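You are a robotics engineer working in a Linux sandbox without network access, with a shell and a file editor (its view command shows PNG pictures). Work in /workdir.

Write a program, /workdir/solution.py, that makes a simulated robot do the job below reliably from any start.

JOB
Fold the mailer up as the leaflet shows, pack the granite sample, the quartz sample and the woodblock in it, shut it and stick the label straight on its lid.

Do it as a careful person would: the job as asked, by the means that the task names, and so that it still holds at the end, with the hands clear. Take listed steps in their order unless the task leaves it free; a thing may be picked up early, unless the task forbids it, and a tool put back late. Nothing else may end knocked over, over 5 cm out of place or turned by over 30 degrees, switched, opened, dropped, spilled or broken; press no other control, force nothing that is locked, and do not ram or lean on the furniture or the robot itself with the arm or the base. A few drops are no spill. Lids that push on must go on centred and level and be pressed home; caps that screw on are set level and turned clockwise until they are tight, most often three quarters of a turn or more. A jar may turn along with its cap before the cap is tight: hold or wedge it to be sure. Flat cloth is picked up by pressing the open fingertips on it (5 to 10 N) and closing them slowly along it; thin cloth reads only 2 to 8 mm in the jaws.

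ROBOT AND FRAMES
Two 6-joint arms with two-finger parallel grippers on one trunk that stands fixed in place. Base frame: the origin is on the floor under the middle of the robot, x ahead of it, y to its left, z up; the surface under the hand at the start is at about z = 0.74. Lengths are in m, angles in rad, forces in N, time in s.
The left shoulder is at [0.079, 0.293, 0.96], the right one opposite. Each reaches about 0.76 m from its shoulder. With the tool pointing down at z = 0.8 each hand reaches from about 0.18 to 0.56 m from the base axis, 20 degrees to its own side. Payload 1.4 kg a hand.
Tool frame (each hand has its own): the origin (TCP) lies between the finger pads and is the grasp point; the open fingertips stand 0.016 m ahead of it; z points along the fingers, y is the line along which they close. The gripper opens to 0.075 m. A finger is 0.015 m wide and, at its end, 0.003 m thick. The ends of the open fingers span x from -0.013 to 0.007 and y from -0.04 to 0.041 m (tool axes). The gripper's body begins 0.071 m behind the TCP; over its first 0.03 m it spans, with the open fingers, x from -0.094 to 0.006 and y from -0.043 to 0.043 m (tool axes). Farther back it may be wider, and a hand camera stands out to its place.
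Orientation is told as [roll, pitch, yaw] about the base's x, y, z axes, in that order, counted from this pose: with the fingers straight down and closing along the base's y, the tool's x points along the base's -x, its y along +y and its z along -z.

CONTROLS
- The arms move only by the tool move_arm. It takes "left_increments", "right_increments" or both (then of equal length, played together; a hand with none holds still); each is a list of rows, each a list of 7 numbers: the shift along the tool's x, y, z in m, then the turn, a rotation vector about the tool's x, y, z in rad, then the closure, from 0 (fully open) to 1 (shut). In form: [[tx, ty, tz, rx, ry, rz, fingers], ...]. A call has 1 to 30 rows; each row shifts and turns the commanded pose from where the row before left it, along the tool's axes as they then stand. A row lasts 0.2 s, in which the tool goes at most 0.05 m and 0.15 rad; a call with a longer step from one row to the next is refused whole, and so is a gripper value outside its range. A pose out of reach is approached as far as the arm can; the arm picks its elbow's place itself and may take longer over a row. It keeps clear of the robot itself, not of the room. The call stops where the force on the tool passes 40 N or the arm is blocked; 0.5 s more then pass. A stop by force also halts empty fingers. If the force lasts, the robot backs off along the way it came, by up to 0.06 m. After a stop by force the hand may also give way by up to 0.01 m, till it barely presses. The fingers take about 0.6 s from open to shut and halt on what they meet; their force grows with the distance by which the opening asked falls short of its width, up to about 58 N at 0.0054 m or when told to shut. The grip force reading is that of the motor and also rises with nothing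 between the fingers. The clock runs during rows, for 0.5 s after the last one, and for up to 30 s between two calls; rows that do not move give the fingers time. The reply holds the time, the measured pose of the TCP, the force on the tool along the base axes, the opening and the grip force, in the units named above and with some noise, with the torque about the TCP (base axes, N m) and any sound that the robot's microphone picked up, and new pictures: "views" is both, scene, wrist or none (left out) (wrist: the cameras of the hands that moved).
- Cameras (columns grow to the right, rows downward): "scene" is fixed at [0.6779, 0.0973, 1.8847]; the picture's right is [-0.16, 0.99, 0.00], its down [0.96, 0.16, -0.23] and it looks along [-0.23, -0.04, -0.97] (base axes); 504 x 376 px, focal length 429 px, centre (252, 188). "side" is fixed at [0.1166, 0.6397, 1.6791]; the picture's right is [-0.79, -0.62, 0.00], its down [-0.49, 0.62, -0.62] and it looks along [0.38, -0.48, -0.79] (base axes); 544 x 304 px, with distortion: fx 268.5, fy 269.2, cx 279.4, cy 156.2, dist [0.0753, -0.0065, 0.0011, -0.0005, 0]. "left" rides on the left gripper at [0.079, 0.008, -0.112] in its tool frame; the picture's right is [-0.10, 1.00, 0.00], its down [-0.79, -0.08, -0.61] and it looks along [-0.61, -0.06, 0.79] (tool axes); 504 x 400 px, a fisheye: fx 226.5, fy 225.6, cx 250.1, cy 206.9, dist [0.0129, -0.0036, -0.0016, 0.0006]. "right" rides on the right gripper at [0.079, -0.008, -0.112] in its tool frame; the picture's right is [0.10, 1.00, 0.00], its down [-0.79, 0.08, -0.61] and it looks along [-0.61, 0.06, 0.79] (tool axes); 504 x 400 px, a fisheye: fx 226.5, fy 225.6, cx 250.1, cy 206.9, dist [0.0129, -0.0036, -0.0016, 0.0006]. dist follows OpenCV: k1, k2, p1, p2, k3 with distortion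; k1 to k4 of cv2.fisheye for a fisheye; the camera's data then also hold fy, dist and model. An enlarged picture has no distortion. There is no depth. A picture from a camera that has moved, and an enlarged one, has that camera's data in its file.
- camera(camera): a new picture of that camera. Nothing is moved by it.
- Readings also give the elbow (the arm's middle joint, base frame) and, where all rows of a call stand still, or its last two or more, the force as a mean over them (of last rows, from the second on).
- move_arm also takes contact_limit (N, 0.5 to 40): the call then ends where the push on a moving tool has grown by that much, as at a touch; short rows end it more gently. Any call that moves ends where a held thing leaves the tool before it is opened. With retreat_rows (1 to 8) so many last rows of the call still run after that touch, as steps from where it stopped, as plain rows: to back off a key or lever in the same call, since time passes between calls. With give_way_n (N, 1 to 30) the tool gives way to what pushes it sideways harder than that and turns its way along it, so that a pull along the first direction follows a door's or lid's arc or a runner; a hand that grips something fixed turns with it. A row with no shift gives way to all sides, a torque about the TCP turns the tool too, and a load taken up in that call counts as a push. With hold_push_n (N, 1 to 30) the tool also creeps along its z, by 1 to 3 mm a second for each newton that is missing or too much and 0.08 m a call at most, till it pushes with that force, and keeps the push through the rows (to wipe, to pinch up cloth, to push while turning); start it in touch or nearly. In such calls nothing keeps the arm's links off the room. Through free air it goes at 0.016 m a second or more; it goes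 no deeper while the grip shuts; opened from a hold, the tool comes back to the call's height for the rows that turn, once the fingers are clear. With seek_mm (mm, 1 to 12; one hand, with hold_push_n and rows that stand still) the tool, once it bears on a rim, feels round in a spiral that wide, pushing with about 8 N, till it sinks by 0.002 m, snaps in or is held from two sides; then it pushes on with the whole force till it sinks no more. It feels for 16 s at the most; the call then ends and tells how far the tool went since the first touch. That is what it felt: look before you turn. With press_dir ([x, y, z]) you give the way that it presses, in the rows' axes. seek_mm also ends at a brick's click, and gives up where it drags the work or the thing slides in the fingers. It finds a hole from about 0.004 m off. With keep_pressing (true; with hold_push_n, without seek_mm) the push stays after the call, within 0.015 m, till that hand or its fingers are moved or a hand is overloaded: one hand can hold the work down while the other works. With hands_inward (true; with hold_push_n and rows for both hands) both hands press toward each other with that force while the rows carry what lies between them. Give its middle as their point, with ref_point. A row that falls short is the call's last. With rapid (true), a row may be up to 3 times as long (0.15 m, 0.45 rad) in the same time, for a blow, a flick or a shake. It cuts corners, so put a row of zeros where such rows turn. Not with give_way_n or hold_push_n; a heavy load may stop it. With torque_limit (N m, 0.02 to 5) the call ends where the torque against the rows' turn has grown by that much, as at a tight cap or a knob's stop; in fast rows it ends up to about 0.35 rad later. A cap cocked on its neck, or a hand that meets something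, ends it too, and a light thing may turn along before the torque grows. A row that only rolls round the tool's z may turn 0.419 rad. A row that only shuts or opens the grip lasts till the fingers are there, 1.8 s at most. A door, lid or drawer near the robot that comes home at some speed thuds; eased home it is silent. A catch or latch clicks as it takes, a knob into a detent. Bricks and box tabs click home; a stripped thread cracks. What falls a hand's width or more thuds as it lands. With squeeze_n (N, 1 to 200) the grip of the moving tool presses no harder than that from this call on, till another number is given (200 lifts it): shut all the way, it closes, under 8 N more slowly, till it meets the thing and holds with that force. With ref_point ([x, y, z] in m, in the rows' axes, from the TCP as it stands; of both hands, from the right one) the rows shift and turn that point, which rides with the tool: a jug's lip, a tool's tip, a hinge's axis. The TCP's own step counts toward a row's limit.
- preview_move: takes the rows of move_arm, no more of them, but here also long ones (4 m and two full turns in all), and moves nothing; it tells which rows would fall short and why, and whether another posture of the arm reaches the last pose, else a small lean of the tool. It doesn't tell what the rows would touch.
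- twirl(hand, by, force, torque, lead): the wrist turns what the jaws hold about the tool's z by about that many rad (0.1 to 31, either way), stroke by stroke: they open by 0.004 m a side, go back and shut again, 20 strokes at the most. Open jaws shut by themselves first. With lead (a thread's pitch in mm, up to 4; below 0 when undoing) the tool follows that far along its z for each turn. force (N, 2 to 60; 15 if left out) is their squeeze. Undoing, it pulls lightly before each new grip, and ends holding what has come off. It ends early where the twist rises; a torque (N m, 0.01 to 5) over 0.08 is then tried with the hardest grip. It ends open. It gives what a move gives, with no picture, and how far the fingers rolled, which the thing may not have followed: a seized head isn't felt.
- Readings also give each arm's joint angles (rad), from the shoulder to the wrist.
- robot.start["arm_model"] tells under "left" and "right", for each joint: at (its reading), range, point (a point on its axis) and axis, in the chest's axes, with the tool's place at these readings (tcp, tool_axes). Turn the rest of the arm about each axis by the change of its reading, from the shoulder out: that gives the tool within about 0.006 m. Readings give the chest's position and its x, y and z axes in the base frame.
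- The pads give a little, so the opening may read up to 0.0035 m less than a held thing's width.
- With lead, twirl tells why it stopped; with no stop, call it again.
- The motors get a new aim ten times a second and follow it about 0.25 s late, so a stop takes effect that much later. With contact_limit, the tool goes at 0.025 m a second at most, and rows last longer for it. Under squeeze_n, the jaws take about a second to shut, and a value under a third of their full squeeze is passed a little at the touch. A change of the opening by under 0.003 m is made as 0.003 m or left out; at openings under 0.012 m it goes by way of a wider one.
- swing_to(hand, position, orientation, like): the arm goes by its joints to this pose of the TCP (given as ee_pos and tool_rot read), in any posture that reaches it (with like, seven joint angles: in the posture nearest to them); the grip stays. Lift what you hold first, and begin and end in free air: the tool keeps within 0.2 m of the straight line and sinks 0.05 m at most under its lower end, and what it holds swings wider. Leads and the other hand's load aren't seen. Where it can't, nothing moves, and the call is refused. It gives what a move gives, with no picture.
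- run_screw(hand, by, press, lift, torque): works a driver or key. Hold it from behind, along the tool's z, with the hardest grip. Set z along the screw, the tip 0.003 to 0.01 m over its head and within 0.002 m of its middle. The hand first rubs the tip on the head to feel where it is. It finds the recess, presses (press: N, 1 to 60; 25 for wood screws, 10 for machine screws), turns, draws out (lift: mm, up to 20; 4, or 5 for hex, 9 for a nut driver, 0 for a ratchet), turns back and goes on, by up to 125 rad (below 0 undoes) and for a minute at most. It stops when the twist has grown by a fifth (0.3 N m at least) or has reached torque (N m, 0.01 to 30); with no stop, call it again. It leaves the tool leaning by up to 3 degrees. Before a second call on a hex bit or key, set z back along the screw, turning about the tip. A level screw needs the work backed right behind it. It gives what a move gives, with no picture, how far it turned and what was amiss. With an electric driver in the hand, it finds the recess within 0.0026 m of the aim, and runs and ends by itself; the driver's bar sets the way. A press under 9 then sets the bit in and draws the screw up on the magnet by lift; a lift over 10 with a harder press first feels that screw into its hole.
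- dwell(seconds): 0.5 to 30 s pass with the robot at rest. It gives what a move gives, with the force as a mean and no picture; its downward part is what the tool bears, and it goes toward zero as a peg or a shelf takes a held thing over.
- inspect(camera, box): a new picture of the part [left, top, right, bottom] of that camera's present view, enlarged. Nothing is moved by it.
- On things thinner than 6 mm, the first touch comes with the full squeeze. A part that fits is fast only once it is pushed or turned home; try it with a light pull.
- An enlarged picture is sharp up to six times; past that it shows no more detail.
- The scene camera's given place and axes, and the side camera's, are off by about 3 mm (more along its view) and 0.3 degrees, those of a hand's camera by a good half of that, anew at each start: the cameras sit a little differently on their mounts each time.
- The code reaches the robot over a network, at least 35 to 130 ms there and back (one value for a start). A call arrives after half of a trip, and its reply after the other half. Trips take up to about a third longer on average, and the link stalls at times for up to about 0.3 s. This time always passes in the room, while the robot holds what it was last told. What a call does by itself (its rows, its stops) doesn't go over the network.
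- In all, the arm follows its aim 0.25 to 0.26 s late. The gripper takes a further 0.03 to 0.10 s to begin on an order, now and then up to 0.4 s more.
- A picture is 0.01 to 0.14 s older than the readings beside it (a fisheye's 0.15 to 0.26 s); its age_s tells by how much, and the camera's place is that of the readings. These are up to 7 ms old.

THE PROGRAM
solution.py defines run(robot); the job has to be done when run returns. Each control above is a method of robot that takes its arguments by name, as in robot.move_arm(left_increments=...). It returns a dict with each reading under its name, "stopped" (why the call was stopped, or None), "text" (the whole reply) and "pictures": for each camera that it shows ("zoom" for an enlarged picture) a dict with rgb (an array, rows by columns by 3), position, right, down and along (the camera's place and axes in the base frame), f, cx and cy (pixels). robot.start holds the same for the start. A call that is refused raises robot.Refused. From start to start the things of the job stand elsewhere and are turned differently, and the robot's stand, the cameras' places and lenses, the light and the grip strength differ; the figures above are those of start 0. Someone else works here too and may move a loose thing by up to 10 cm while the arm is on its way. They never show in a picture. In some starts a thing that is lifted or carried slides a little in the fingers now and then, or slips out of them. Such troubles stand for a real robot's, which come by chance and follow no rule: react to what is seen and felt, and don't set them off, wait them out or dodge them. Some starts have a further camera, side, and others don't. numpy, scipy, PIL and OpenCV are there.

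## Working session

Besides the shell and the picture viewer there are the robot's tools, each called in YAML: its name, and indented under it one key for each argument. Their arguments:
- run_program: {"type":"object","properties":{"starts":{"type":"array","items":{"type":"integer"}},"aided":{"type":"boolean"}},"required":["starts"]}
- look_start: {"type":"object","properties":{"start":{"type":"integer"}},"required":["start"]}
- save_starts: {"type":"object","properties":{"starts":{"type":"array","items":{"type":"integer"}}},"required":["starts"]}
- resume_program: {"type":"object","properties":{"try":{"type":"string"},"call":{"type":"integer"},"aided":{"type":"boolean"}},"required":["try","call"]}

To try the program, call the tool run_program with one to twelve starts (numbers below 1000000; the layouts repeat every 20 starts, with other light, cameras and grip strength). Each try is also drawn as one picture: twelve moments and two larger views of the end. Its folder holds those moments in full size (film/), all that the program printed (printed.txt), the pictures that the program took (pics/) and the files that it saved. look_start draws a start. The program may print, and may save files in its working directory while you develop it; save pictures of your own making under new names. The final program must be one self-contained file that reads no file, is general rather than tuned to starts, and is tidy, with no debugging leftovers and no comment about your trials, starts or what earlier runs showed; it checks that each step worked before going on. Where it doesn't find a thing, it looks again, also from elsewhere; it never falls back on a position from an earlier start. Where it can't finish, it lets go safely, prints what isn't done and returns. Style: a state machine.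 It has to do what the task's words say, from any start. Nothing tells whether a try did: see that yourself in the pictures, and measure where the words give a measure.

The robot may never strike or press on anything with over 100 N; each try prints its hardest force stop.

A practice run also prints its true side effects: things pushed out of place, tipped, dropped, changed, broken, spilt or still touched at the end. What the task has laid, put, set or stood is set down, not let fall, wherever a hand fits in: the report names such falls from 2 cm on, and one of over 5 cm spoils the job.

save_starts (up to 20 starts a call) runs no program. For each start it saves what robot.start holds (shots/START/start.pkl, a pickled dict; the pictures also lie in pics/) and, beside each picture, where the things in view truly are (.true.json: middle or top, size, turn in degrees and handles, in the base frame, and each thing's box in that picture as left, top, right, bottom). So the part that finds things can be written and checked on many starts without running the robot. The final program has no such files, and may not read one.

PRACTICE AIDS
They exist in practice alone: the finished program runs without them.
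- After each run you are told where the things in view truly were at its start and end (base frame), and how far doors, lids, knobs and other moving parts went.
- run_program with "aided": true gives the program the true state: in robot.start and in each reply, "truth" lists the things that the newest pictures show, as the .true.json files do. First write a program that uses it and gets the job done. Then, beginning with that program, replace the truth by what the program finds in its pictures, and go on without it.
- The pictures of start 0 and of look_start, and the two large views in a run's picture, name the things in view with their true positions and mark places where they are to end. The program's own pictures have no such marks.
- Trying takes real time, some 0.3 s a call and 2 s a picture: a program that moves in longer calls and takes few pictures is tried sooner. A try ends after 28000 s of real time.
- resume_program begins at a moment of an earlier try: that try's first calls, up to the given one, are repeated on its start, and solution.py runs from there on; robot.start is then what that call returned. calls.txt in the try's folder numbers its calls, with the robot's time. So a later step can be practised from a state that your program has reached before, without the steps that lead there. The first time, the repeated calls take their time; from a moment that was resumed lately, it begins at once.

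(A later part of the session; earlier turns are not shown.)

```bash
cd /workdir; cat src/h_fold.py
```

```text
FRONT_HOLD = (-52, 28, -26)
FRONT_WALL = Flap((80, -59, 1.5), (0, -1, 0), 63)
FRONT_POSES = [(92, 2, -19), (90, 35, -18)]
FRONT_GRIP = dict(at=(-64, -59, 48), tool=(-90, 33, 0))
ROLL_V = -12


def leaning(lean):
    """The hand across a side's wall, leaning outward so that the inner fingertip is the higher one."""
    return rot(EX, math.radians(lean)) @ tool(0, 28)


def straddling(u, z, height, inward, down):
    """The waypoint with the inner fingertip at (u, z) and the outer one at a height on the upright side's outer face."""
    across, rise = 104.8 - u, z - height
    return dict(at=(u, ROLL_V, z), pad=1, gap=math.hypot(across, rise), tool=leaning(math.degrees(math.atan2(rise, across))),
                push=(-inward, 0, -down), rows=3)


class Folding(Arranging):
    """The states that make a tray of the blank."""

    def hold(self, u, v, push, pose):
        """The helper presses the floor down with its shut fingertips."""
        z = CARD + 6 * cos_sin(pose[1])[1]
        self.work(helper=land(u, v, z, push, over=self.aim_of(OTHER[self.hand])[2], tool=pose, gap=0, pad=0))
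        self.note("hold")

    def pry(self, flap, inward, onward, top, pose=None, spin=0.0):
        """Lifts a flat panel's edge by the friction of an open finger's pad, far enough for a crease to keep some.

        With `spin` the hand, held as `pose`, turns along by that share of the panel's angle."""
        reach, outside = flap.length, flap.at(0, flap.length + 11)
        way = [dict(at=(*outside[:2], 14)), dict(at=(*outside[:2], -1), pace=4), dict(push=(0, 0, -4), rows=2),
               dict(at=flap.at(0, reach + 5, 1.5), push=(0, 0, -2), rows=2),
               dict(at=flap.at(0, reach, 1.5), push=flap.push(0, 4, -2), rows=3),
               dict(push=flap.push(0, inward, -2), rows=3)]
        for a in sweep(0, top, 3)[1:]:
            way.append(dict(at=flap.at(a, reach - 6 * spin * (a / top) ** 2) - (0, 0, 1.5),
                            push=flap.push(a, inward, onward * min(1, 0.3 + a / 13))))
            if spin:
                way[-1]["tool"] = rot(EX, -math.radians(spin * a)) @ tool(*pose)
        self.work(way, rest=2)
        self.note("pried")
        self.work([dict(push=(0, 0, 0), rows=2), dict(at=flap.at(top, reach + 14), rows=2)], rest=2)

    def catch(self, flap, angle, poses, depth, need, inward, top=50, gap=26):
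        """Takes a free edge onto the pad of an open finger, `depth` above its tip, and lifts it from `angle` to `top`.

        The hand goes from the first of its two poses toward the second; `need` is the push that the crease takes."""
        reach, under = flap.length, hand_up(poses[0]) * depth
        edge, beside = flap.at(angle, reach), flap.at(0, reach + 9)
        gaps = self.arms[self.hand].aim["gap"] / MM, gap
        way = [dict(at=(*beside[:2], max(edge[2] - under[2], 0) + 22), tool=poses[0]),
               dict(at=(*beside[:2], edge[2] - under[2]), pace=4),
               dict(at=edge - under, push=flap.push(angle, min(inward, 2), 0), pace=5), dict(rows=2)]
        for a in sweep(angle, max(angle, top), 5)[1:]:
            share = min(1, (a - angle) / 15)
            way.append(dict(at=flap.at(a, reach) - under, push=flap.push(a, max(min(inward, 2), share * inward), share * need),
                            tool=blend(a, (30, 90), poses), gap=np.interp(a, (20, 60), gaps)))
        self.work(way)
        self.note("caught")

    def lay_over(self, flap, poses, radius, need, last, gap=26):
        """Pushes a caught panel over to `last` with the fingertip, and lets it come back."""
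        self.work([dict(at=flap.at(a, radius, 1.5), push=flap.push(a, 0, 1.2 * need), tool=blend(a, (30, 90), poses), gap=gap)
                   for a in sweep(60, last, 9)], rest=2)
        self.note("folded")
        self.let_back(flap, radius, last)

    def let_back(self, flap, radius, angle):
        way = [dict(at=flap.at(a, radius, 1.5), push=(0, 0, 0), gap=np.interp(a, (80, 120), (45, 26))) for a in sweep(angle, 70, 16)]
        self.work(way + [dict(at=(*flap.at(70, radius)[:2], flap.length + 32))], rest=2)

    def front_overhangs(self):
        return self.mailer.at(80, -122, 0)[0] < self.edge - 0.003

    def start_front(self):
        """The front wall is too stiff to be pried up. Its ear is not, and lets a pad slide in as far as the wall's corner."""
        ear, spot, pose = "right front ear", (10, -5), (106, 2, -26)
        self.hand, self.in_work = "right", ("front", ear)
        if self.front_overhangs() or self.angle("front") > 25:
            return "front_wall"
        self.work([dict(at=(166, -80, 100), tool=(-18, 8, 8), pad=-1, gap=40)], [dict(at=(*spot, 100), tool=FRONT_HOLD, gap=0, pad=0)])
        self.work([dict(at=(166, -80, 50))], [dict(at=(*spot, 40))], rest=2)
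        self.observe(self.hand)
        if self.angle("front") > 6:
            self.work([dict(at=(166, -80, 100))])
            return "front_wall"
        self.hold(*spot, 19, FRONT_HOLD)
        for push, enough in ((4, 16 if self.attempt else 8), (5, 8)):
            if self.angle(ear) < enough:
                self.pry(Flap((99.8, -80, 1.5), (1, 0, 0), 55.2), push, 0.9, 36 + 4 * self.attempt)
                self.observe(self.hand, {ear: (12, 0, 25)})
        self.require(ear, 7)
        self.work([dict(at=(160, -100, 70)), dict(at=(124, -133, 45), tool=pose, pad=1, gap=70)], rest=2)
        self.observe(self.hand, {ear: self.angle(ear)})
        self.work([dict(at=(124, -129, 14), tool=pose), dict(at=(124, -129, -1), pace=4), dict(push=(0, 0, -2), rows=2),
                   dict(push=(0, 0, -0.5))], [dict(push=(1.5, -3, -19))], rest=1)
        z = self.place_of(self.hand)[2] - 1.5 * min(self.attempt, 2)
        self.work([dict(at=(124, -118, z), tool=pose, push=(0, 2.5, 0), pace=3), dict(rows=2)]
                  + [dict(at=(u, -118, z + 0.5), push=(-0.6 * n, n, 0.35 * n), pace=4) for u, n in ((116, 3), (108, 4.2), (100, 5.5))], rest=2)
        self.note("zipped")
        wall, under = Flap((self.place_of(self.hand)[0], -59, 1.5), (0, -1, 0), 63), hand_up((92, 2, -26)) * 6
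        self.work([dict(at=wall.at(a, 63) - under, push=wall.push(a, 4.5, min(3.5, a / 4)) - (2, 0, 0), rows=1 + (a < 8))
                   for a in sweep(7, 42, 5)], rest=1)
        self.note("lifted")
        self.work([dict(at=wall.at(20, 63) - under, push=(0, 0, 0), rows=4), dict(at=wall.at(20, 76) - under, rows=2),
                   dict(at=(80, -133, 40), tool=FRONT_POSES[0], gap=75)], [dict(rows=4)] + self.lift_off("left", 40), rest=2)
        self.observe(self.hand, {"front": (15, 0), ear: self.angle(ear)})
        self.require("front", 5)
        return "front_wall"

    def catch_front(self):
        """The helper holds the floor down out of the wall's way, and the front wall is taken from below."""
        spot = 37, 30
        over = [dict(at=(*spot, np.clip(self.aim_of("left")[2], 40, 100)), tool=FRONT_HOLD, gap=0, pad=0)]
        if self.aim_of("right")[2] < 60:
            self.work(helper=over)
        else:
            self.work([dict(at=(80, -133, 100), tool=FRONT_POSES[0], pad=1, gap=75)], over)
            self.work([dict(at=(80, -133, 40 + self.angle("front") / 2))], [dict(at=(*spot, 40))], rest=2)
            self.observe(self.hand)
        self.hold(*spot, 19, FRONT_HOLD)
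        self.work(helper=[dict(push=(0, -3, -19), rows=2)])
        depth = 15 if self.front_overhangs() else min(15, FRONT_WALL.at(self.angle("front"), 63)[2] - 3)
        self.catch(FRONT_WALL, self.angle("front"), FRONT_POSES, depth, 3.5, 4.1, gap=75)

    def front_wall(self):
        """The front wall is bent well over and held there, so that it stands by itself.

        Its ear jams against the side panel on the way and lifts the floor; so the floor is held lightly then,
        and the wall is pushed harder until the ear gives."""
        def finger(a, force, radius=49):
            return dict(at=wall.at(a, radius, 1.5), push=wall.push(a, 0, force), tool=blend(a, (30, 90), FRONT_POSES),
                        gap=np.interp(a, (60, 90), (75, 26)))

        def braced(force, weight=10):
            return [dict(push=(0, -0.7 * force, -weight), rows=2)]

        self.hand, self.in_work = "right", ("front",)
        wall, aim, force = FRONT_WALL, 96, 4.5
        self.catch_front()
        self.work([finger(a, force) for a in sweep(60, aim, 9)], rest=2)
        for _ in range(12):
            _, v, z = self.place_of(self.hand) - wall.crease
            reached = math.degrees(math.atan2(z, -v))
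            if reached > 122:
                break
            aim, force = reached + 10, np.clip(force + 0.15 * (aim - reached), 4.5, 10)
            self.work([dict(finger(aim, force), rows=2)], braced(force), rest=2)
            self.note("forced %.1f" % force)
        self.work([finger(a, 7.5, 52) for a in sweep(132, 148, 6)], braced(2, 15), rest=2)
        self.rig.wait(15)
        self.note("folded")
        self.let_back(wall, 52, 148)
        self.observe(self.hand, {"front": (88, 55, 15), "right front ear": (-8, 10)})
        self.work(helper=self.lift_off("left"))
        self.require("front", 72)
        return "ears"

    def ears(self):
        """Folds the two ears of one side."""
        self.hand = "right" if self.mailer.angles["right back ear"] < 65 else "left"
        self.work([dict(at=(150, -70, 100), tool=(-30, 25, 10), gap=0, pad=0)],
                  [dict(at=(-60, 25, 110), tool=(-95, 38, 0), gap=0, pad=0)], rest=2)
        self.observe(self.hand, {"front": self.angle("front")})
        self.hold(-60, 25, 18, (-95, 38, 0))
        for part, fold in (("front ear", self.front_ear), ("back ear", self.back_ear)):
            self.in_work = (f"{self.hand} {part}",)
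            if self.angle(part) < 65:
                fold()
                self.require(*self.in_work, 65)
        self.work(self.lift_off(self.hand), self.lift_off(OTHER[self.hand]))
        return "ears" if self.hand == "right" else "straighten"

    def front_ear(self):
        """The shut fingertips swing the ear round, low down so that the soft wall is hardly pushed."""
        name, wall = self.hand + " front ear", Flap((99.8, -59, 1.5), (0, -1, 0), 63)
        angle = self.mailer.angles["front"]
        flap = Flap(wall.at(angle, 17), (1, 0, 0), 55, wall.along(angle + 90))

        def finger(a, behind=3.5):
            return dict(at=flap.at(a, 42, behind), tool=blend(a, (0, 156), [(-62, 20, 12), (58, 20, 24)]))

        first = finger(0, 21)
        way = [dict(first, at=first["at"] + (0, 0, 70)), first]
        self.work(way + [dict(finger(a), push=flap.push(a, 0, 1.3)) for a in sweep(0, 156, 12)], rest=3)
        self.note("ear folded")
        if np.linalg.norm(self.place_of(self.hand) - self.aim_of(self.hand)) > 25:
            raise Trouble(f"the {name} has jammed")
        way = [dict(finger(a), push=(0, 0, 0)) for a in sweep(156, 65, 24)]
        self.work(way + [dict(at=finger(65)["at"] + (10, 0, 75))], rest=2)
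        self.observe(self.hand, {name: (82, 30), "front": angle})

    def back_ear(self):
        name, flap = self.hand + " back ear", Flap((99.8, 85, 1.5), (1, 0, 0), 55.2)
        self.work([dict(at=(166, 85, 90), tool=(-15, 17, 8), pad=-1, gap=50), dict(at=(166, 85, 50))], rest=2)
        self.observe(self.hand)
        for inward in (4, 6):
            if self.angle(name) < 7:
                self.pry(flap, inward, 0.9, 42)
                self.observe(self.hand, {name: (16, 0)})
        self.require(name, 7)
        poses = [(0, 27, 20), (0, 27, 8)]
        self.catch(flap, self.angle(name), poses, min(15, flap.at(self.angle(name), 55)[2] - 3), 0.9, 2.5)
        self.lay_over(flap, poses, 44, 0.9, 158)
        self.observe(self.hand, {name: (84, 45, 16)})

    def sides(self):
        """Bends one side half way up."""
        self.hand = "right" if self.mailer.angles["right outer"] < 28 else "left"
        self.in_work = outer, top = self.hand + " outer", self.hand + " top"
        flap, pose = Flap((103.3, 0, 1.5), (1, 0, 0), 131.2), (-18, 8, 8)

        def bend():
            return self.angle("top") + self.angle("inner")

        def edge():
            return self.side_point(self.angle("outer"), bend(), 68) - flap.crease

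        self.work([dict(at=(245, 0, 140), tool=pose, pad=-1, gap=70)], [dict(at=(-50, 8, 140), tool=(-35, 20, -8), gap=0, pad=0)])
        self.work([dict(at=(245, 0, 50 + edge()[2]))], rest=2)
        self.observe(self.hand)
        self.hold(-50, 8, 16, (-35, 20, -8))
        for inward, enough in ((5, 22 if self.attempt > 1 else 6), (6, 6)):
            if edge()[2] < enough:
                self.pry(flap, inward, 0.75, 42, pose, 0.8)
                self.observe(self.hand, {outer: 4, top: (18, 0)})
        u, _, z = edge()
        if z < 6:
            raise Trouble(f"the {self.hand} side does not come up")
        flap, poses = Flap(flap.crease, flap.out, math.hypot(u, z) - 1), [(0, 24, 25), (0, 24, 14)]
        self.catch(flap, math.degrees(math.atan2(z, u)), poses, min(28, z - 2.5 - 2 * self.attempt), 0.7, np.interp(bend(), (8, 28), (2.2, 0.9)), gap=34)
        self.lay_over(flap, poses, flap.length - 20, 0.7, 102 + bend() / 2, gap=34)
        self.observe(self.hand, {outer: (45, 5), top: self.angle("top")})
        self.work(helper=self.lift_off(OTHER[self.hand], 140))
        self.require(outer, 28)
        return "sides" if self.hand == "right" else "to_last_place"

    @staticmethod
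    def side_point(outer, bend, radius, behind=0.0, v=0.0):
        """A place on a side's inner wall, for the outer wall's angle and the bend at its top."""
        crease = Flap((103.3, v, 1.5), (1, 0, 0), 63).at(outer, 63)
        strip = Flap(crease, (1, 0, 0), 6.9).at(outer + min(bend, 90), 6.9)
        return Flap(strip, (1, 0, 0), 61.3).at(outer + bend, radius - 6.9, behind)

    def nudge_front(self):
        """The work on the ears and sides leaves the front wall leaning out; it is held upright for a while."""
        self.hand, self.in_work = "left", ("front",)
        self.work([dict(at=(60, -92, 110), tool=(35, 20, 0), gap=0, pad=0)], [dict(at=(-50, 8, 120), tool=(-35, 20, -8), gap=0, pad=0)], rest=2)
        self.observe(self.hand, {"front": self.angle("front")})
        self.hold(-50, 8, 12, (-35, 20, -8))
        self.work([dict(at=(60, -92, 45)), dict(at=(60, -70, 45), push=(0, 1.2, 0), pace=4)], rest=2)
        self.note("nudged")
        self.rig.wait(10)
        self.work([dict(at=(60, -90, 45), push=(0, 0, 0), pace=4), dict(at=(60, -90, 110))], self.lift_off("right", 130), rest=2)
        self.observe(self.hand, {"front": 86})
        return "back_wall"

    def grip_lightly(self):
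        """How hard the jaws meet thin card differs from grip to grip; they take it anew until they hold it with about 10 N."""
        arm = self.arms[self.hand]
        for again in range(6):
            if again:
                self.work([dict(gap=24, rows=3)], rest=1)
            for squeeze in (2, 7, 12):
                self.work([dict(gap=0, rows=5)], rest=2, squeeze_n=squeeze)
                self.note("gripped %d" % squeeze)
                if arm.squeeze > 7.5:
                    break
            if arm.squeeze < 16:
                return

    def slacken_back_wall(self, by):
        """The hand that holds the back wall lets it lean out a little more, so that the left side can pass."""
        aim, crease = self.arms["right"].aim, self.mailer.at(0, 59, 1.5)
        turn = rot(self.mailer.R[:, 0], -math.radians(by))
        self.rig.go({"right": [dict(at=crease + turn @ (aim["at"] - crease), tool=turn @ aim["tool"], rows=2)]})

    def back_wall(self):
        """The back wall is cranked up by its ear, which may turn but not slide in the jaws, and is kept there."""
        if self.seated("left"):
            return "second_side"
        self.hand, self.in_work = "right", ("back",)
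        wall, start = Flap((99.8, 59, 1.5), (0, 1, 0), 63), np.clip(self.angle("back"), 0, 90)

        def grip(angle, force=0.0):
            tilt, splay = np.interp(angle, (0, 85), (14, 45)), np.interp(angle, (0, 25, 60, 90), (7, 12, 12, 2))
            lean = splay * cos_sin(angle)[0] / cos_sin(tilt)[0]
            pose = splay * cos_sin(angle)[1] - lean * cos_sin(tilt)[1], tilt, lean
            return dict(at=wall.at(angle, 45, -44) - 5 * hand_up(pose) + (0.75 * splay, 0, 0), tool=pose,
                        push=wall.push(angle + 44, 0, force))

        first = grip(start)
        self.work([dict(first, at=first["at"] + (0, -20, 70), gap=34, pad=0)],
                  [dict(at=(45, -15, 150), tool=(-10, 24, -26), gap=0, pad=0)], rest=2)
        self.observe(self.hand, {"right back ear": self.mailer.angles["right back ear"]})
        self.hold(45, -15, 20, (-10, 24, -26))
        self.work([dict(first, pace=12)])
        self.grip_lightly()
        self.require_grip(self.hand, "the back wall's ear")
        force, marks = 6.5, (start, *(a for a in (30, 55, 75) if a > start), 92, 92, 92)
        for begin, end in zip(marks, marks[1:]):
            way = [grip(a, force) for a in sweep(begin, end, 5)]
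            self.rig.move(self.ways(way, [dict(push=(0, -0.7 * point["push"][1], -20)) for point in way]), rest=1)
            self.note("cranked")
            lag = (way[-1]["at"] - self.place_of(self.hand)) @ wall.along(end + 134)
            if end > 90 and lag < 5:
                break
            force = min(force + 0.2 * lag, 12)
        else:
            raise Trouble("the back wall does not stand up")
        self.work([dict(push=(0, 0, -10), rows=4)], [dict(push=(0, 0, -20), rows=4)], rest=2)
        self.work([dict(rows=3)], squeeze_n=200)
        self.note("pressed")
        self.require_grip(self.hand, "the back wall's ear")
        self.slacken_back_wall(1.5)
        self.mailer = self.mailer.folded({"back": 90})
        self.work(helper=[dict(push=(0, 0, 0)), dict(at=(25, -28, 70)), dict(at=(-30, -50, 140))])
        self.note("held", ("right", "left", "side"))
        return "first_side"

    def look_at_side(self, expect):
        self.work([dict(at=(*self.aim_of(self.hand)[:2], max(self.aim_of(self.hand)[2], 150))),
                   dict(at=(190, ROLL_V, 150), tool=(14, 28, 0), pad=1, gap=24)], rest=2)
        self.observe(self.hand, expect)

    def roll(self):
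        """Stands a side up and rolls its inner wall in, until the tabs click into the floor's slots."""
        outer, top, inner = (f"{self.hand} {part}" for part in ("outer", "top", "inner"))
        self.look_at_side({outer: self.angle("outer"), "back": (90, 45, 22)})
        self.require("back", 80)
        self.in_work = (outer, top, inner, "back") if self.hand == "left" else (outer, top, inner)
        self.clicks_before.setdefault(self.hand, self.rig.clicks)
        for again in range(5):
            rolled = self.stand_side() and self.roll_in()
            if rolled and not self.seated(self.hand):
                self.size_up_side()
                if self.angle("outer") > 75:
                    self.press_side()
            if self.seated(self.hand):
                return self.heed_clicks()
            if not rolled:
                if self.hand == "left" and not again:
                    self.slacken_back_wall(2.5)
                self.look_at_side({outer: (48, 85), top: (30, 50), inner: (0, 70)})
        raise Trouble(f"the {self.hand} side's tabs do not click home")

    def stand_side(self):
        """Brings a side upright, with its inner wall tipped in and its top crease bent. Returns whether it came."""
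        bend = self.angle("top") + self.angle("inner")
        if bend >= 85:
            self.stand_rolled_side()
        elif self.stand_open_side(bend):
            self.tip_inner_wall(bend)
        else:
            return False
        self.crease_top()
        return True

    def stand_open_side(self, bend):
        """The back of the inner finger pushes a side upright by its inner wall; it backs out if that catches on something."""
        first = self.angle("outer")
        beside = dict(at=(self.side_point(first, bend, 71)[0] + 24, ROLL_V, self.side_point(first, bend, 46)[2]), gap=24, push=(0, 0, 0))
        way = [dict(at=self.side_point(a, bend, 52, 5, ROLL_V), push=(-1, 0, 0), gap=np.interp(a, (55, 85), (24, 70)))
               for a in sweep(first, 90, 8)]
        self.work([dict(at=(*beside["at"][:2], 150)), beside, *way], rest=1)
        self.note("stood")
        stood = self.place_of(self.hand)[0] - self.aim_of(self.hand)[0] < 20
        if not stood:
            self.work([*way[::-1], beside])
        return stood

    def tip_inner_wall(self, start):
        """The fingertip slides down the inner wall toward its crease and tips it in, while the other sinks outside."""
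        end, way = max(start + 15, 64), []
        for bend in sweep(start, end, 5):
            radius, (c, s) = np.interp(bend, (start, start + 15), (52, 28)), cos_sin(bend)
            force = np.interp(radius, (28, 58), (3.2, 1.6))
            way.append(dict(at=self.side_point(90, bend, radius, 3, ROLL_V), tool=leaning(np.interp(bend, (start, end), (0, 40))),
                            push=(-force * c, 0, -force * s - 1.2 * (bend > start)), rows=2))
        self.work(way)
        self.note("tipped")

    def stand_rolled_side(self):
        """The outer finger pushes a side that has sprung open upright, while the inner one passes over it."""
        wall, first = Flap((103.3, ROLL_V, 1.5), (1, 0, 0), 63), min(self.angle("outer"), 85)
        beside = wall.at(first, 63)[0] + 16
        way = [dict(at=(beside, ROLL_V, 100), tool=leaning(40), pad=-1, gap=60),
               dict(at=(beside, ROLL_V, wall.at(first, 50)[2]), pace=10), dict(rows=3)]
        self.work(way + [dict(at=wall.at(a, 50, 1.5), push=wall.push(a, 0, 2)) for a in sweep(first, 90, 8)], rest=2)
        self.note("stood again")

    def crease_top(self):
        """The tabs only go home if the crease at the outer wall's top has lost its spring. So one fingertip keeps
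        the wall upright and the other presses the inner wall down close to that crease for a while."""
        self.work([dict(straddling(85, 73, 50, 2.5, 3), rows=6)], rest=1)
        self.note("embraced")
        self.work([dict(straddling(87, 62.5, 44, 2.5, 7), rows=5)], rest=1)
        self.note("creasing")
        self.rig.wait(8)
        self.note("creased")

    def roll_in(self):
        """The inner fingertip folds the inner wall down and draws it to the outer one from low down, near the tabs that
        drag on the floor. Returns whether the jaws have then found the double wall between them."""
        self.work([straddling(*point) for point in ((76, 61, 44, 2, 4), (72, 50, 40, 2, 4))])
        self.note("rolling")
        self.work([straddling(*point) for point in ((72, 38, 33, 1.5, 3.5), (73, 26, 25, 1, 2), (75, 16, 16, 0.5, 2), (82, 14, 14, 0.5, 1))])
        self.note("low")
        self.mailer = self.mailer.folded({f"{self.hand} {part}": a for part, a in (("outer", 88), ("top", 60), ("inner", 100))})
        self.strain([dict(at=(98, ROLL_V, 14), pad=0, gap=7, push=(0, 0, 0), rows=4)])
        self.note("rolled")
        found = all(self.seated(self.hand) or self.seat(squeeze) for squeeze in (13, 11, 14, 12, 16))
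        self.work([dict(gap=30, rows=2), dict(at=(self.place_of(self.hand)[0], -20, 88))], rest=2, squeeze_n=200)
        return found

    def strain(self, way):
        """Plays a way that the force may stop; the helper then takes up its own push again."""
        helper = OTHER[self.hand]
        aim = self.arms[helper].aim
        if not self.rig.move(self.ways(way, ()), rest=3):
            self.rig.go({helper: [dict(aim, rows=3)]})

    def seat(self, squeeze):
        """The jaws pinch the double wall and slide down it, which takes the tabs to their slots and pushes them in."""
        arm = self.arms[self.hand]
        self.work([dict(gap=13, push=(0, 0, 0), rows=2), dict(at=(99, ROLL_V, 24), rows=2), dict(rows=1)])
        self.work([dict(gap=0, rows=6)], rest=1, squeeze_n=squeeze)
        self.note("pinched %d" % squeeze)
        if arm.width < 0.006:
            return False
        push, pinched = min(2 * arm.squeeze + 2, 27), self.place_of(self.hand)[2]
        self.strain([dict(at=(99, ROLL_V, pinched - 2), push=(0, 0, -push), rows=8)])
        self.note("slid down %d" % push)
        if not self.seated(self.hand) and self.pressing(self.hand) and self.place_of(self.hand)[2] > pinched - 9:
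            self.strain([dict(push=(0, 0, -push - np.clip(33 + arm.push[2], 0, 11)), rows=5)])
            self.note("slid on")
        self.work([dict(at=(99, ROLL_V, self.place_of(self.hand)[2]), push=(0, 0, 0), rows=4), dict(rows=2), dict(gap=13, rows=3)])
        return True

    def size_up_side(self):
        """Sees how far a side that has not clicked home has sprung open."""
        outer, top, inner = (f"{self.hand} {part}" for part in ("outer", "top", "inner"))
        self.mailer = self.mailer.folded({top: 60, self.hand + " front ear": 89, self.hand + " back ear": 89})
        standing = self.glance({outer: (90, 52, 15), inner: (100, 70)})[outer]
        self.mailer = self.mailer.folded({outer: standing, top: 38, inner: 82})
        self.note("let go %.0f" % standing)

    def press_side(self):
        """The shut fingertips press a standing side home from above."""
        self.press_on(self.hand, (self.aim_of(self.hand)[0] - 4.5, -14, 69), 5, (100, 0, -20))
        for push in (15, 22):
            if not self.seated(self.hand) and self.place_of(self.hand)[2] > 61:
                self.work([dict(push=(0, 0, -push), rows=3)], rest=2)
                self.note("pressed %d" % push)
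        self.work(self.lift_off(self.hand, 100))

    def seated(self, hand):
        return self.rig.clicks > self.clicks_before.get(hand, math.inf)

    def heed_clicks(self):
        """A side whose tabs have clicked home stands square, and keeps the ears and the walls so."""
        for hand in filter(self.seated, SIDE):
            square = ["front", "back", *(f"{hand} {part}" for part in ("front ear", "back ear", "outer", "top", "inner"))]
            self.mailer = self.mailer.folded(dict.fromkeys(square, 89.5))
            self.in_work = tuple(name for name in self.in_work if name not in square)

    def first_side(self):
        self.hand = "left"
        self.roll()
        self.work(self.lift_off("left", 120), [dict(push=(0, 0, 0), rows=2)])
        self.work(helper=[dict(gap=34, rows=3), dict(at=(-99.8, -30, 150))])
        self.note("released", ("right", "side"))
        return "second_side"

    def steady(self):
        """The helper takes hold of the front wall and bears down on it, unless it does so already."""
        helper = OTHER[self.hand]
        if not self.pressing(helper):
            self.work(helper=[dict(at=(-150, -59, 135), gap=40), dict(FRONT_GRIP, at=(-72, -59, 110), pad=0)], rest=2)
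            self.observe(helper)
            self.work(helper=[dict(at=(-66, -59, 85)), dict(FRONT_GRIP, pace=10), dict(gap=0, rows=4)], rest=2, squeeze_n=200)
            self.require_grip(helper, "the front wall")
            self.work(helper=[dict(push=(0, 0, -10), rows=2)], rest=1)
            self.note("hold")

    def let_go_of_front(self):
        return self.lift_off(OTHER[self.hand], 110, 36) + [dict(at=(-170, -59, 135))]

    def second_side(self):
        self.hand = "right"
        if not self.seated("right"):
            self.steady()
            self.roll()
            self.work(self.lift_off("right"), self.let_go_of_front(), rest=2)
        return "pack"
```

```bash
cd /workdir; cat src/e_rig.py; cat /tmp/sh.py; cat tools/dry.py
```

```text
TIP = 0.016
OPEN = 0.075
STIFFNESS = np.array([88.0, 78.0, 82.0, 10.5, 10.2, 10.5])
FLEX = np.array([0.0026, 0.0007, 0.0013, 0.007, 0.008, 0.0126])
FRICTION = np.radians([0.15, 0.4, 0.45, 0.35, 0.2, 0.15])
NO_PUSH = np.zeros(3)


class Trouble(Exception):
    """A step could not be carried out as planned."""


def cross_matrix(v):
    return np.cross(np.eye(3), v)


def hand_skin():
    """Points on the hand (tool frame, fingers shut), and which finger's opening moves each of them."""
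    points = [(x, side * y, h, side) for h, back, thick in ((0, 5, 2), (12, 16, 5), (30, 33, 9), (52, 54, 19), (68, 94, 26))
              for x in np.linspace(-back, 7, 2 + back // 18) for y in (0, thick) for side in (-1, 1)]
    points += [(x, y, h, 0) for x in np.linspace(-96, 7, 6) for y in np.linspace(-43, 43, 5) for h in (80, 105)]
    points += [(30 * c - 44, 30 * s, h, 0) for c, s in map(cos_sin, range(0, 360, 45)) for h in (125, 145, 165)]
    points += [(*(18 * unit(way) + (86, 0, 137)), 0) for way in itertools.product((-1, 0, 1), repeat=3) if any(way)]
    points += [(x, 0, 137, 0) for x in (10, 30, 50)]
    points = np.array(points, float)
    return np.c_[points[:, :2] * MM, TIP - points[:, 2] * MM], points[:, 3]


SKIN, SKIN_FINGER = hand_skin()
TRUNK = Box((0, 0, 0), (0.328, 0.8, 0.128), TABLE)


def skin_at(p, R, gap):
    return p + (SKIN + np.outer(SKIN_FINGER, EY) * gap / 2) @ R.T


class Arm:
    """One arm: how it truly stands for its readings, and what to command for a wanted pose and push.

    An aim is a dict: `at`, the place of the fingertips (of one of them with `pad` = +-1); `tool`, the tool's axes;
    `gap`, the opening; `push`, the force that the tips are to exert."""

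    def __init__(self, hand, reading):
        self.hand = hand
        self.home = solve_arm(hand, np.array([0.38, 0.3 * SIDE[hand], 0.85]), DOWN)
        self.set_errors(np.zeros(15))
        self.reading, self.aim = reading, {"pad": 0, "push": NO_PUSH, "gap": reading[hand + "_width"]}
        self.let_be()
        (p, R), camera = self.commanded, Picture(reading["pictures"][hand])
        self.camera = R.T @ (camera.position - p), camera.axes @ R

    def set_errors(self, errors):
        """The joints' offsets, the camera's shift and turn on its mount, and the tool's shift at the home pose."""
        self.offsets, self.mount = errors[:6], errors[6:12]
        self.shift = errors[12:] + chain(self.hand, self.home)[2] - chain(self.hand, self.home + self.offsets)[2]

    def let_be(self):
        """Takes the present pose as the commanded one, as the robot does after a stop."""
        self.commanded, self.in_step = self.read_pose, False
        self.aim = {**self.aim, "at": self.tip, "tool": self.pose[1], "push": NO_PUSH}
        self.drag = np.zeros(6)

    @property
    def read_pose(self):
        return np.array(self.reading[self.hand + "_ee_pos"]), from_rpy(self.reading[self.hand + "_tool_rot"])

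    @property
    def angles(self):
        """The joint readings; the tool's pose tells them more steadily, except near a straight elbow."""
        read, q = np.delete(np.array(self.reading[self.hand + "_joint angles"]), 2), solve_arm(self.hand, *self.read_pose)
        return q if np.abs(q - read).max() < 0.03 else read

    @property
    def width(self):
        return self.reading[self.hand + "_width"]

    @property
    def squeeze(self):
        return self.reading[self.hand + "_finger_force"]

    @property
    def push(self):
        return -np.array(self.reading.get(self.hand + "_mean force", self.reading[self.hand + "_wrist_force"]))

    @property
    def true_angles(self):
        points, axes, p, _ = chain(self.hand, self.angles)
        load = self.push if np.any(self.aim["push"]) else NO_PUSH
        return self.angles + self.offsets - FLEX * (np.cross(axes, p - points) @ load)

    @property
    def pose(self):
        _, _, p, R = chain(self.hand, self.true_angles)
        return p + self.shift, R

    @property
    def tip(self):
        p, R = self.pose
        return p + R @ self.tip_offset(self.aim)

    @staticmethod
    def tip_offset(aim):
        return np.array([0, aim["pad"] * aim["gap"] / 2, TIP])

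    def tcp(self, aim):
        return aim["at"] - aim["tool"] @ self.tip_offset(aim), aim["tool"]

    def joints(self, aim):
        p, R = self.tcp(aim)
        return solve_arm(self.hand, p - self.shift, R)

    def wanted(self, aim):
        """The joint angles to command for an aim, with the joints' offsets and their give under its push allowed for."""
        q = self.joints(aim)
        points, axes, _, _ = chain(self.hand, q)
        torque = np.cross(axes, aim["at"] - self.shift - points) @ aim.get("push", NO_PUSH)
        return q - self.offsets + torque * (1 / STIFFNESS + FLEX)

    def off_trunk(self, aim):
        """How far (m) the commanded hand stays from the robot's trunk, where the robot reckons with open fingers."""
        return TRUNK.distance(skin_at(*chain(self.hand, self.wanted(aim))[2:], OPEN)).min()

    def eased(self, aim):
        """The aim with the tool turned about its tips just so far that it stays off the joints' stops and the trunk."""
        def room(turned):
            p, R = self.tcp(turned)
            return min(margin(self.hand, p - self.shift, R, self.offsets) - 0.04, 6 * (self.off_trunk(turned) - 0.011))

        for _ in range(40):
            if room(aim) > 0:
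                break
            aim = max(({**aim, "tool": aim["tool"] @ rot(axis, turn)} for axis in np.eye(3) for turn in (-0.01, 0.01)), key=room)
        return aim

    def steps(self, way):
        """The aims of a way, one for each row. `pace` (m) and `rows` in a waypoint slow its stretch down."""
        a, out = self.aim, []
        for point in way:
            b = {key: point.get(key, a[key]) for key in a}
            a = {**a, "pad": b["pad"], "at": self.tcp(a)[0] + a["tool"] @ self.tip_offset({**a, "pad": b["pad"]})}
            b["at"] = point.get("at", a["at"])
            turn = rotvec(a["tool"].T @ b["tool"])
            if np.linalg.norm(turn) > 2:
                turn = max(turn, turn - 2 * math.pi * unit(turn), key=lambda t: margin(
                    self.hand, (self.tcp(a)[0] + self.tcp(b)[0]) / 2, a["tool"] @ from_rotvec(t / 2)))
            first, last = self.joints(a), self.joints(b)
            count = math.ceil(max(point.get("rows", 1), np.linalg.norm(b["at"] - a["at"]) / point.get("pace", 0.03),
                                  np.linalg.norm(turn) / 0.12, np.linalg.norm(b["push"] - a["push"]) / 6,
                                  np.abs(last - first).max() / 0.14,
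                                  abs(b["gap"] - a["gap"]) / 0.025) - 1e-9)
            for t in np.arange(1, count + 1) / count:
                out.append({**{key: a[key] + (b[key] - a[key]) * t for key in ("at", "gap", "push")},
                            "tool": a["tool"] @ from_rotvec(turn * t), "pad": b["pad"]})
            a = b
        return out

    def leeway(self, aim, boxes=()):
        """How far (m) the arm stays from the boxes and the trunk at this aim; ten degrees to a joint's stop count as 0.01."""
        room = margin(self.hand, *self.tcp(aim)) / 17.5
        if room <= 0:
            return room
        points, radii = self.bulk(aim)
        return min(room, self.off_trunk(aim), *((box.distance(points) - radii).min() for box in (TRUNK, *boxes)))

    def bulk(self, aim):
        """The centres and radii of balls that stand for the hand and the forearm."""
        joints = chain(self.hand, self.joints(aim))[0]
        points = np.r_[np.linspace(joints[2], joints[3], 6), joints[4:], skin_at(*self.tcp(aim), aim["gap"])]
        return points, np.where(np.arange(len(points)) < 8, 0.045, 0)

    def commands(self, aims):
        """The poses to command for these aims, with the joints' friction allowed for."""
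        out, drag = [], self.drag
        last = self.joints(self.aim)
        for aim in map(self.eased, aims):
            q = self.joints(aim)
            if q[2] < 0.1:
                raise Trouble(f"the {self.hand} hand does not reach there")
            drag = np.clip(drag + (q - last) / 0.006, -1, 1)
            wanted = self.wanted(aim) + drag * FRICTION
            out.append((chain(self.hand, np.clip(wanted, Q_LOW + 0.03, Q_HIGH - 0.03))[2:], drag, aim))
            last = q
        return out

    def place_view(self, view, q):
        """Puts a hand camera's view where it truly was at these joint readings; returns how the errors move it."""
        points, axes, p, R = chain(self.hand, q + self.offsets)
        place = p + R @ (self.camera[0] + self.mount[:3])
        view.position, view.axes = place + self.shift, self.camera[1] @ from_rotvec(self.mount[3:]).T @ R.T
        home_points, home_axes, home, _ = chain(self.hand, self.home + self.offsets)
        moves = np.cross(axes, place - points) - np.cross(home_axes, home - home_points)
        return np.block([[moves.T, R, np.zeros((3, 3)), np.eye(3)], [axes.T, np.zeros((3, 3)), R, np.zeros((3, 3))]])


class Rig:
    """The robot's two arms and its cameras, all in the true base frame."""

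    def __init__(self, robot):
        self.robot = robot
        self.arms = {hand: Arm(hand, robot.start) for hand in SIDE}
        self.scene_error = np.zeros(6)
        self.scene = None
        self.clicks = 0

    def take(self, reading):
        self.clicks += str(reading.get("heard")).count("click")
        for arm in self.arms.values():
            arm.reading = reading

    def rows_for(self, aims):
        """The robot's rows for the hands' aims: for each hand the numbers, the commanded pose, the drag and the aim."""
        rows, poses = [], {hand: self.arms[hand].commanded for hand in aims}
        for plan in zip(*(self.arms[hand].commands(a) for hand, a in aims.items())):
            plan = dict(zip(aims, plan))
            steps = {hand: (plan[hand][0][0] - p, rotvec(R.T @ plan[hand][0][1])) for hand, (p, R) in poses.items()}
            parts = 1 + int(max(max(np.linalg.norm(s) / 0.049, np.linalg.norm(t) / 0.148) for s, t in steps.values()))
            for _ in range(parts):
                row = {}
                for hand, (shift, turn) in steps.items():
                    (p, R), (_, drag, aim) = poses[hand], plan[hand]
                    poses[hand] = p + shift / parts, R @ from_rotvec(turn / parts)
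                    numbers = [*(R.T @ shift / parts), *(turn / parts), np.clip(1 - aim["gap"] / OPEN, 0, 1)]
                    row[hand] = [float(n) for n in numbers], poses[hand], drag, aim
                rows.append(row)
        return rows

    def get_in_step(self, hand):
        """Rows are steps from the robot's commanded pose, which is only roughly known after a stop; a swing sets it anew."""
        arm = self.arms[hand]
        p, R = arm.commanded
        try:
            self.take(self.robot.swing_to(hand=hand, position=p.tolist(), orientation=to_rpy(R).tolist(),
                                          like=list(arm.reading[hand + "_joint angles"])))
            arm.in_step = True
        except self.robot.Refused:
            pass

    def move(self, ways, rest=0, carrying=False, **options):
        """Plays the hands' ways together, then `rest` rows that stand still. Returns False if it was stopped.

        Card that passes out of the jaws stops the robot as a lost load does; unless `carrying`, the move goes on."""
        for hand, arm in self.arms.items():
            if not arm.in_step and not np.any(arm.aim["push"]) and arm.aim["gap"] > arm.width - 0.001 and arm.tip[2] > TABLE + 0.085:
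                self.get_in_step(hand)
        aims = {hand: self.arms[hand].steps(way) for hand, way in ways.items()}
        count = max(map(len, aims.values())) + rest
        rows = self.rows_for({hand: a + a[-1:] * (count - len(a)) for hand, a in aims.items()})
        while rows:
            size = math.ceil(len(rows) / math.ceil(len(rows) / 30))
            chunk, rows = rows[:size], rows[size:]
            try:
                reply = self.robot.move_arm(**{h + "_increments": [r[h][0] for r in chunk] for h in chunk[0]}, **options)
            except self.robot.Refused as refusal:
                raise Trouble(f"a move was refused: {refusal}")
            self.take(reply)
            if reply["stopped"]:
                self.wait(1.0)
            lost = re.search(r"row (\d+).*left the tool", reply["text"])
            if lost and not carrying:
                rows = chunk[min(int(lost[1]), len(chunk) - 1):] + rows
                for arm in self.arms.values():
                    arm.commanded, arm.in_step = arm.read_pose, False
                rows = self.rows_for({hand: [row[hand][3] if hand in row else arm.aim for row in rows]
                                      for hand, arm in self.arms.items()})
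                continue
            for hand, (_, *state) in chunk[-1].items():
                self.arms[hand].commanded, self.arms[hand].drag, self.arms[hand].aim = state
            if reply["stopped"] or "out of reach" in reply["text"]:
                for hand in SIDE if reply["stopped"] else chunk[0]:
                    self.arms[hand].let_be()
                return False
        return True

    def go(self, ways, rest=0, **options):
        """A move that has to run to its end."""
        if not self.move(ways, rest, **options):
            raise Trouble("a move was stopped on its way")

    def wait(self, seconds):
        self.take(self.robot.dwell(seconds=seconds))

    def snap(self, hand):
        """A picture of a hand's camera, taken with the arm at rest, and the joint readings that place it."""
        arm = self.arms[hand]
        for _ in range(3):
            (p, R), view = arm.read_pose, View(self.robot.camera(camera=hand)["pictures"][hand])
            if np.linalg.norm(p + R @ arm.camera[0] - view.position) < 0.004:
                break
            self.wait(0.6)
        return view, arm.true_angles - arm.offsets

    def look(self, hand):
        view, q = self.snap(hand)
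        self.arms[hand].place_view(view, q)
        return view

    def place_scene(self, view):
        view.position = view.nominal[0] + self.scene_error[:3]
        view.axes = view.nominal[1] @ from_rotvec(self.scene_error[3:]).T
        return view

    def overview(self, around=None, half=0.3):
        """A picture of the scene camera, enlarged around a place if one is given."""
        if around is None or self.scene is None:
            view = self.scene = View(self.robot.camera(camera="scene")["pictures"]["scene"])
        else:
            height, width = self.scene.red.shape
            size = half * self.scene.f[0] / np.linalg.norm(around - self.scene.position) * np.array([width / height, 1])
            middle = self.scene.project(around)
            box = np.clip(np.r_[middle - size, middle + size], 0, [width, height] * 2)
            view = View(self.robot.inspect(camera="scene", box=[int(b) for b in box])["pictures"]["zoom"])
        view.nominal = view.position, view.axes
        return self.place_scene(view)

    def calibrate(self, shots, scene, blank):
        """Finds the arms' and the cameras' errors from pictures of the flat blank.

        Returns the blank and how many pictures the worse of the two hands has added."""
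        arm_spread = np.r_[np.radians([0.7, 0.6, 0.7, 2.8, 2.2, 2.4]), [0.0016] * 3, [0.003] * 3, [0.003] * 3]
        prior = np.diag(1 / np.r_[arm_spread, arm_spread, [0.003] * 3, [0.004] * 3, 0.03, 0.03, 0.1] ** 2)
        noise = np.diag([0.0008] * 3 + [0.003] * 3) ** 2
        x, doubt, used = np.zeros(39), np.linalg.inv(prior), []
        start = np.array([*blank.p[:2], blank.yaw])
        for searches in ([(40, 28, 18, 12, 8, 5, 3), (16, 10, 6, 4, 3)], [(24, 14, 8, 5, 3), (8, 5, 3)], [(6, 4, 3, 3)]):
            knowledge, pull, used = prior.copy(), -prior @ x, []
            for hand, view, q in [("scene", scene, None)] + shots:
                H = np.zeros((6, 39))
                if hand == "scene":
                    self.place_scene(view)
                    H[:, 30:36] = np.eye(6)
                else:
                    first = 15 * list(SIDE).index(hand)
                    H[:, first:first + 15] = self.arms[hand].place_view(view, q)
                H[:3] -= cross_matrix(blank.p - view.position) @ H[3:]
                H = -H
                H[[0, 1, 5], [36, 37, 38]] = 1
                spread = H @ doubt @ H.T + noise
                seen, told, agreeing = max((fit_mailer(view, blank, 4 * spread, reaches=r) for r in searches),
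                                           key=lambda fit: fit[2])
                miss = np.r_[seen.p - blank.p, rotvec(seen.R @ blank.R.T)]
                blur = np.linalg.inv(told + np.eye(6))
                if agreeing >= 130:
                    weight = np.linalg.inv(blur + noise) / (1 + miss @ np.linalg.solve(blur + spread, miss) / 20)
                    knowledge += H.T @ weight @ H
                    pull += H.T @ weight @ miss
                    used.append(hand)
            doubt = np.linalg.inv(knowledge)
            x = x + doubt @ pull
            for arm, errors in zip(self.arms.values(), (x[:15], x[15:30])):
                arm.set_errors(errors)
            self.scene_error = x[30:36]
            blank = Mailer.lying(*(start + x[36:]))
        for arm in self.arms.values():
            arm.aim = {**arm.aim, "at": arm.tip, "tool": arm.pose[1]}
        return blank, min(used.count(hand) for hand in SIDE)
import sys
sys.argv=['x']
exec(open('/workdir/tools/dry.py').read().split("if __name__==")[0])
LIM.update({'m':6,'h':45,'b':25,'c':20}); STRIDE=1
ow,ot=Dry.on_wedge,Dry.on_tuck
def on_wedge(s,lid,*a,**k):
    s.mailer=s.mailer.folded({'lid':lid,'tuck':116}); return ow(s,lid,*a,**k)
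def on_tuck(s,lid,tuck,*a,**k):
    s.mailer=s.mailer.folded({'lid':lid,'tuck':tuck}); return ot(s,lid,tuck,*a,**k)
Dry.on_wedge,Dry.on_tuck=on_wedge,on_tuck; Dry.require_shut=lambda s: None
oe=Arm.eased
def eased(s,aim):
    r=oe(s,aim); t=np.degrees(np.linalg.norm(rotvec(aim['tool'].T@r['tool'])))
    if t>0.5: print('eased %.0f'%t,end=' ')
    return r
Arm.eased=eased
for x,y,a,T in [(0.395,0.06,-90,True),(0.415,0.10,-86,False),(0.385,-0.02,-93,False),(0.42,0.03,-84,False),(0.38,0.10,-96,False)]:
    TOUCH=T
    job=setup(14);job.plan();print('--',x,y,a)
    ang=dict.fromkeys(NAMES[1:],89.5);ang.update({'lid':-4,'tuck':58,'left wing':94,'right wing':94})
    job.mailer=Mailer.lying(x,y,math.radians(a),ang);job.hand='right'
    job.steady()
    try: job.shut()
    except Trouble as e: print('TROUBLE',e)
"""dry.py LAYOUTS [stop=STATE] [touch=1] [times=1] : runs states without physics, reports tight spots"""
import sys,os,pickle,functools,warnings,inspect as _i
warnings.simplefilter('ignore')
os.makedirs('/tmp/dry',exist_ok=True);os.chdir('/tmp/dry')
exec(compile(open('/workdir/solution.py').read(),'solution.py','exec'));exec(open('/workdir/tools/body.py').read())
@functools.lru_cache(None)
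def cloud(w): return hand_cloud(w*0.001)
def gaps(st):
    C={};B={};out={}
    for h,(p,R,w) in st.items():
        C[h]=cloud(int(round(w*200))*5)@R.T+p;q=solve_arm(h,p,R);out['m'+h[0]]=margin(h,p,R)*1000/17.45
        B[h]=arm_balls(h,q)
        if getattr(JOB,'feeder',None): out['feed'+h[0]]=min(b.distance(C[h]).min() for b in JOB.feeder[:1 if hasattr(JOB,'spin') else 2])*1000
        out['cam'+h[0]]=(C[h][-12:,2].min()-0.74)*1000
        allp=np.r_[np.c_[C[h],np.zeros(len(C[h]))],B[h][8:]]
        out['body'+h[0]]=min(TRUNK.distance(skin_at(p,R,w)).min(),(TRUNK.distance(B[h][8:,:3])-B[h][8:,3]).min())*1000
    d=cKDTree(C['left']).query(C['right'],distance_upper_bound=0.06)[0].min()
    for a,b in (('left','right'),('right','left')):
        d=min(d,(cKDTree(C[a]).query(B[b][:,:3])[0]-B[b][:,3]).min())
    d=min(d,(np.linalg.norm(B['left'][:,None,:3]-B['right'][None,:,:3],axis=2)-B['left'][:,None,3]-B['right'][None,:,3]).min())
    out['hh']=d*1000
    return out
_g=np.stack(np.meshgrid(np.arange(-240,240,3.),np.arange(-122,295,3.)),-1).reshape(-1,2);_n=panel_at(_g)
GRID={n:np.r_[_g[_n==i],RIM_PLACE[RIM_PANEL==i]] for i,n in enumerate(NAMES)}
def hand_depth(pts,p,R,w):
    """rough signed distance (mm) of points to the hand"""
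    x,y,z=((pts-p)@R).T;h=TIP-z;ay=np.abs(y)
    x0,t=np.interp(h,FINGER[:,0],FINGER[:,1]),np.interp(h,FINGER[:,0],FINGER[:,2])
    fin=np.max([-h,h-0.08,(x0-x)*0.72,x-0.007,w/2-ay,ay-w/2-t],0)
    body=np.max([0.071-h+0.009,h-0.105,-0.096-x,x-0.007,ay-0.043],0)
    cyl=np.max([0.1-h,h-0.21,np.hypot(x+0.044,y)-0.031],0)
    cam=np.max([np.abs(x-0.088)-0.016,ay-0.019,np.abs(h-0.138)-0.016],0)
    rod=np.max([np.abs(x-0.035)-0.05,ay-0.006,np.abs(h-0.138)-0.006],0)
    return np.min([fin,body,cyl,cam,rod],0)*1000
def touching(m,h,p,R,w,lim=3):
    out={}
    q=solve_arm(h,p,R);B=arm_balls(h,q)[8:] if q is not None else np.zeros((0,4))
    for n,(Rn,pn) in m.frames().items():
        pts=pn+GRID[n]@Rn[:,:2].T*MM;d=hand_depth(pts,p,R,w).min()-1.5
        if len(B) and pts[:,2].max()>0.85: d=min(d,(np.linalg.norm(pts[:,None]-B[:,:3],axis=2)-B[:,3]).min()*1000)
        if d<lim and (pts[:,2].max()>0.75 or d<-3): out[h[0]+':'+abbr(n)]=d
    return out
class Fake:
    class Refused(Exception): pass
    def __init__(s):
        s.start=pickle.load(open('/workdir/shots/2/start.pkl','rb'));s.start['dry']=1
    def dwell(s,**k): return dict(JOB.arms['left'].reading|{k:v for k,v in JOB.arms['right'].reading.items() if k.startswith('right')},text='',t=JOB.tap.t+k.get('seconds',0))
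    camera=inspect=dwell
def dry_move(s,ways,rest=0,**opt):
    aims={h:s.arms[h].steps(w) for h,w in ways.items()};n=max(map(len,aims.values()))+rest
    plans={h:s.arms[h].commands(a+a[-1:]*(n-len(a))) for h,a in aims.items()};worst={}
    def keep(d,i):
        for k,v in d.items():
            if v<worst.get(k,(999,))[0]: worst[k]=(v,i)
    for i in range(n):
        for h in ways:
            a=s.arms[h];a.commanded,a.drag,a.aim=plans[h][i]
        if i%STRIDE and i<n-1: continue
        keep({k:v for k,v in gaps({h:(*a.commanded,a.aim['gap']) for h,a in s.arms.items()}).items() if k[:3]!='cam'},i)
        keep({k+('' if k[:3]=='cam' else "'"):v for k,v in gaps({h:(*a.tcp(a.aim),a.aim['gap']) for h,a in s.arms.items()}).items()},i)
        for h in ways:
            if JOB.mailer and TOUCH: keep(touching(JOB.mailer,h,*s.arms[h].tcp(s.arms[h].aim),s.arms[h].aim['gap']),i)
    for h,a in s.arms.items():
        p,R=a.tcp(a.aim);q=solve_arm(h,p,R);P,A,_,_=chain(h,q);q=q+FLEX*(np.cross(A,p-P)@a.aim['push']);p,R=chain(h,q)[2:]
        a.reading={**a.reading,h+'_joint angles':np.insert(q,2,0),h+'_width':0.04 if abs(a.aim['gap']-0.03)<1e-6 else a.aim['gap'],h+'_ee_pos':p,h+'_wrist_force':-a.aim['push'],h+'_tool_rot':Rotation.from_matrix(R@DOWN).as_euler('xyz')}
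    JOB.tap.t+=0.2*n+0.7;s.clicks+=1
    lim=LIM
    bad=' '.join('%s=%.0f@%d'%(k,v,i) for k,(v,i) in worst.items() if (TOUCH if ':' in k else v<lim[k[0]]))
    fr=[f for f in _i.stack() if f.filename=='solution.py' and f.function not in ('go','work','move','run')]
    if bad: print('  ','<'.join('%s:%d'%(f.function,f.lineno) for f in fr[:2]),JOB.hand[0],'n=%d'%n,bad)
    return True
Rig.move=dry_move;STRIDE=2;TOUCH=False;LIM={'m':1,'c':10,'b':4,'h':8,'f':8}
def truth(i):
    return {e['name']:e for f in glob.glob(f'/workdir/shots/{i}/pics/*.true.json') for e in json.load(open(f))['things']}
import glob,json
from PIL import Image
def loadv(f):
    d=json.load(open(f[:-4]+'.json'));d['rgb']=np.array(Image.open(f).convert('RGB'));return View(d)
class Dry(Dev):
    def look_over(s,around=None,half=0): s.park(*SIDE);return [s.view,s.view]
    def take_stock(s):
        s.park(*SIDE)
        if not hasattr(s,'ground'):
            t=truth(s.i);P=lambda e:np.r_[e['centre'][:2],math.radians(e['yaw']+90)]
            s.blocks=[P(e) for n,e in t.items() if n.endswith('sample') or n=='woodblock'];s.label=P(t['label']);s.feeder=feeder_boxes(s.label)
            s.taken=bulky(table_map(s.view,strangeness(s.view,s.mailer,s.feeder),LOW,HIGH,CELL));s.taken[:round(0.55/CELL)]=False;s.taken[:25]=True
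            s.ground=Ground(s.taken,[b.corners for b in s.feeder])
    def sight_block(s,h,b): return b
    def require_grip(s,h,w): pass
    def look_in_tray(s): pass
    def glance(s,e):
        s.glances=getattr(s,'glances',0)+1
        return {k:(52 if 'outer' in k and s.glances%2 else v[0]) for k,v in e.items()}
    def seated(s,h): return getattr(s,'rolls',{}).get(h,0)>=3
    def roll_in(s):
        s.rolls={**getattr(s,'rolls',{})};n=s.rolls.get(s.hand,0)
        s.fat=n>0;r=super().roll_in();s.rolls[s.hand]=n+1;return r
    def work(s,act=(),helper=(),rest=0,**o):
        super().work(act,helper,rest,**o);a=s.arms[s.hand]
        if getattr(s,'fat',0) and o.get('squeeze_n',200)<20: a.reading={**a.reading,s.hand+'_width':0.01}
    def drag(s,b,g): super().drag(b,g);s.blocks=[g if x is b else x for x in s.blocks]
    def pick(s,h,b): r=super().pick(h,b);s.blocks=s.others(b);return r
def setup(i):
    global JOB
    JOB=Dry(Fake());JOB.i=JOB.layout=i;JOB.park(*SIDE)
    f=sorted(glob.glob('/workdir/runs/0[14]7_start%d/pics/*_scene.png'%i))[1:] or glob.glob('/workdir/shots/%d/pics/*scene.png'%i)
    JOB.view=loadv(f[0]);m=truth(i)['mailer'];JOB.mailer=Mailer.lying(*m['centre'][:2],math.radians(m['yaw']));JOB.edge=near_edge(JOB.view);return JOB
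if __name__=='__main__':
    a=sys.argv[1:];opt=dict(x.split('=') for x in a if '=' in x);TOUCH='touch' in opt
    for i in [int(x) for x in a if x.isdigit()]:
        job=setup(i);state='plan';print('--',i);ts=[]
        try:
            while state and state!=opt.get('stop') and len(ts)<40:
                t=job.tap.t;name=state;state=getattr(job,state)();ts.append('%s %.0f'%(name,job.tap.t-t))
        except Trouble as e: print('TROUBLE',state,e)
        print(', '.join(ts) if 'times' in opt else '',int(job.tap.t))
```

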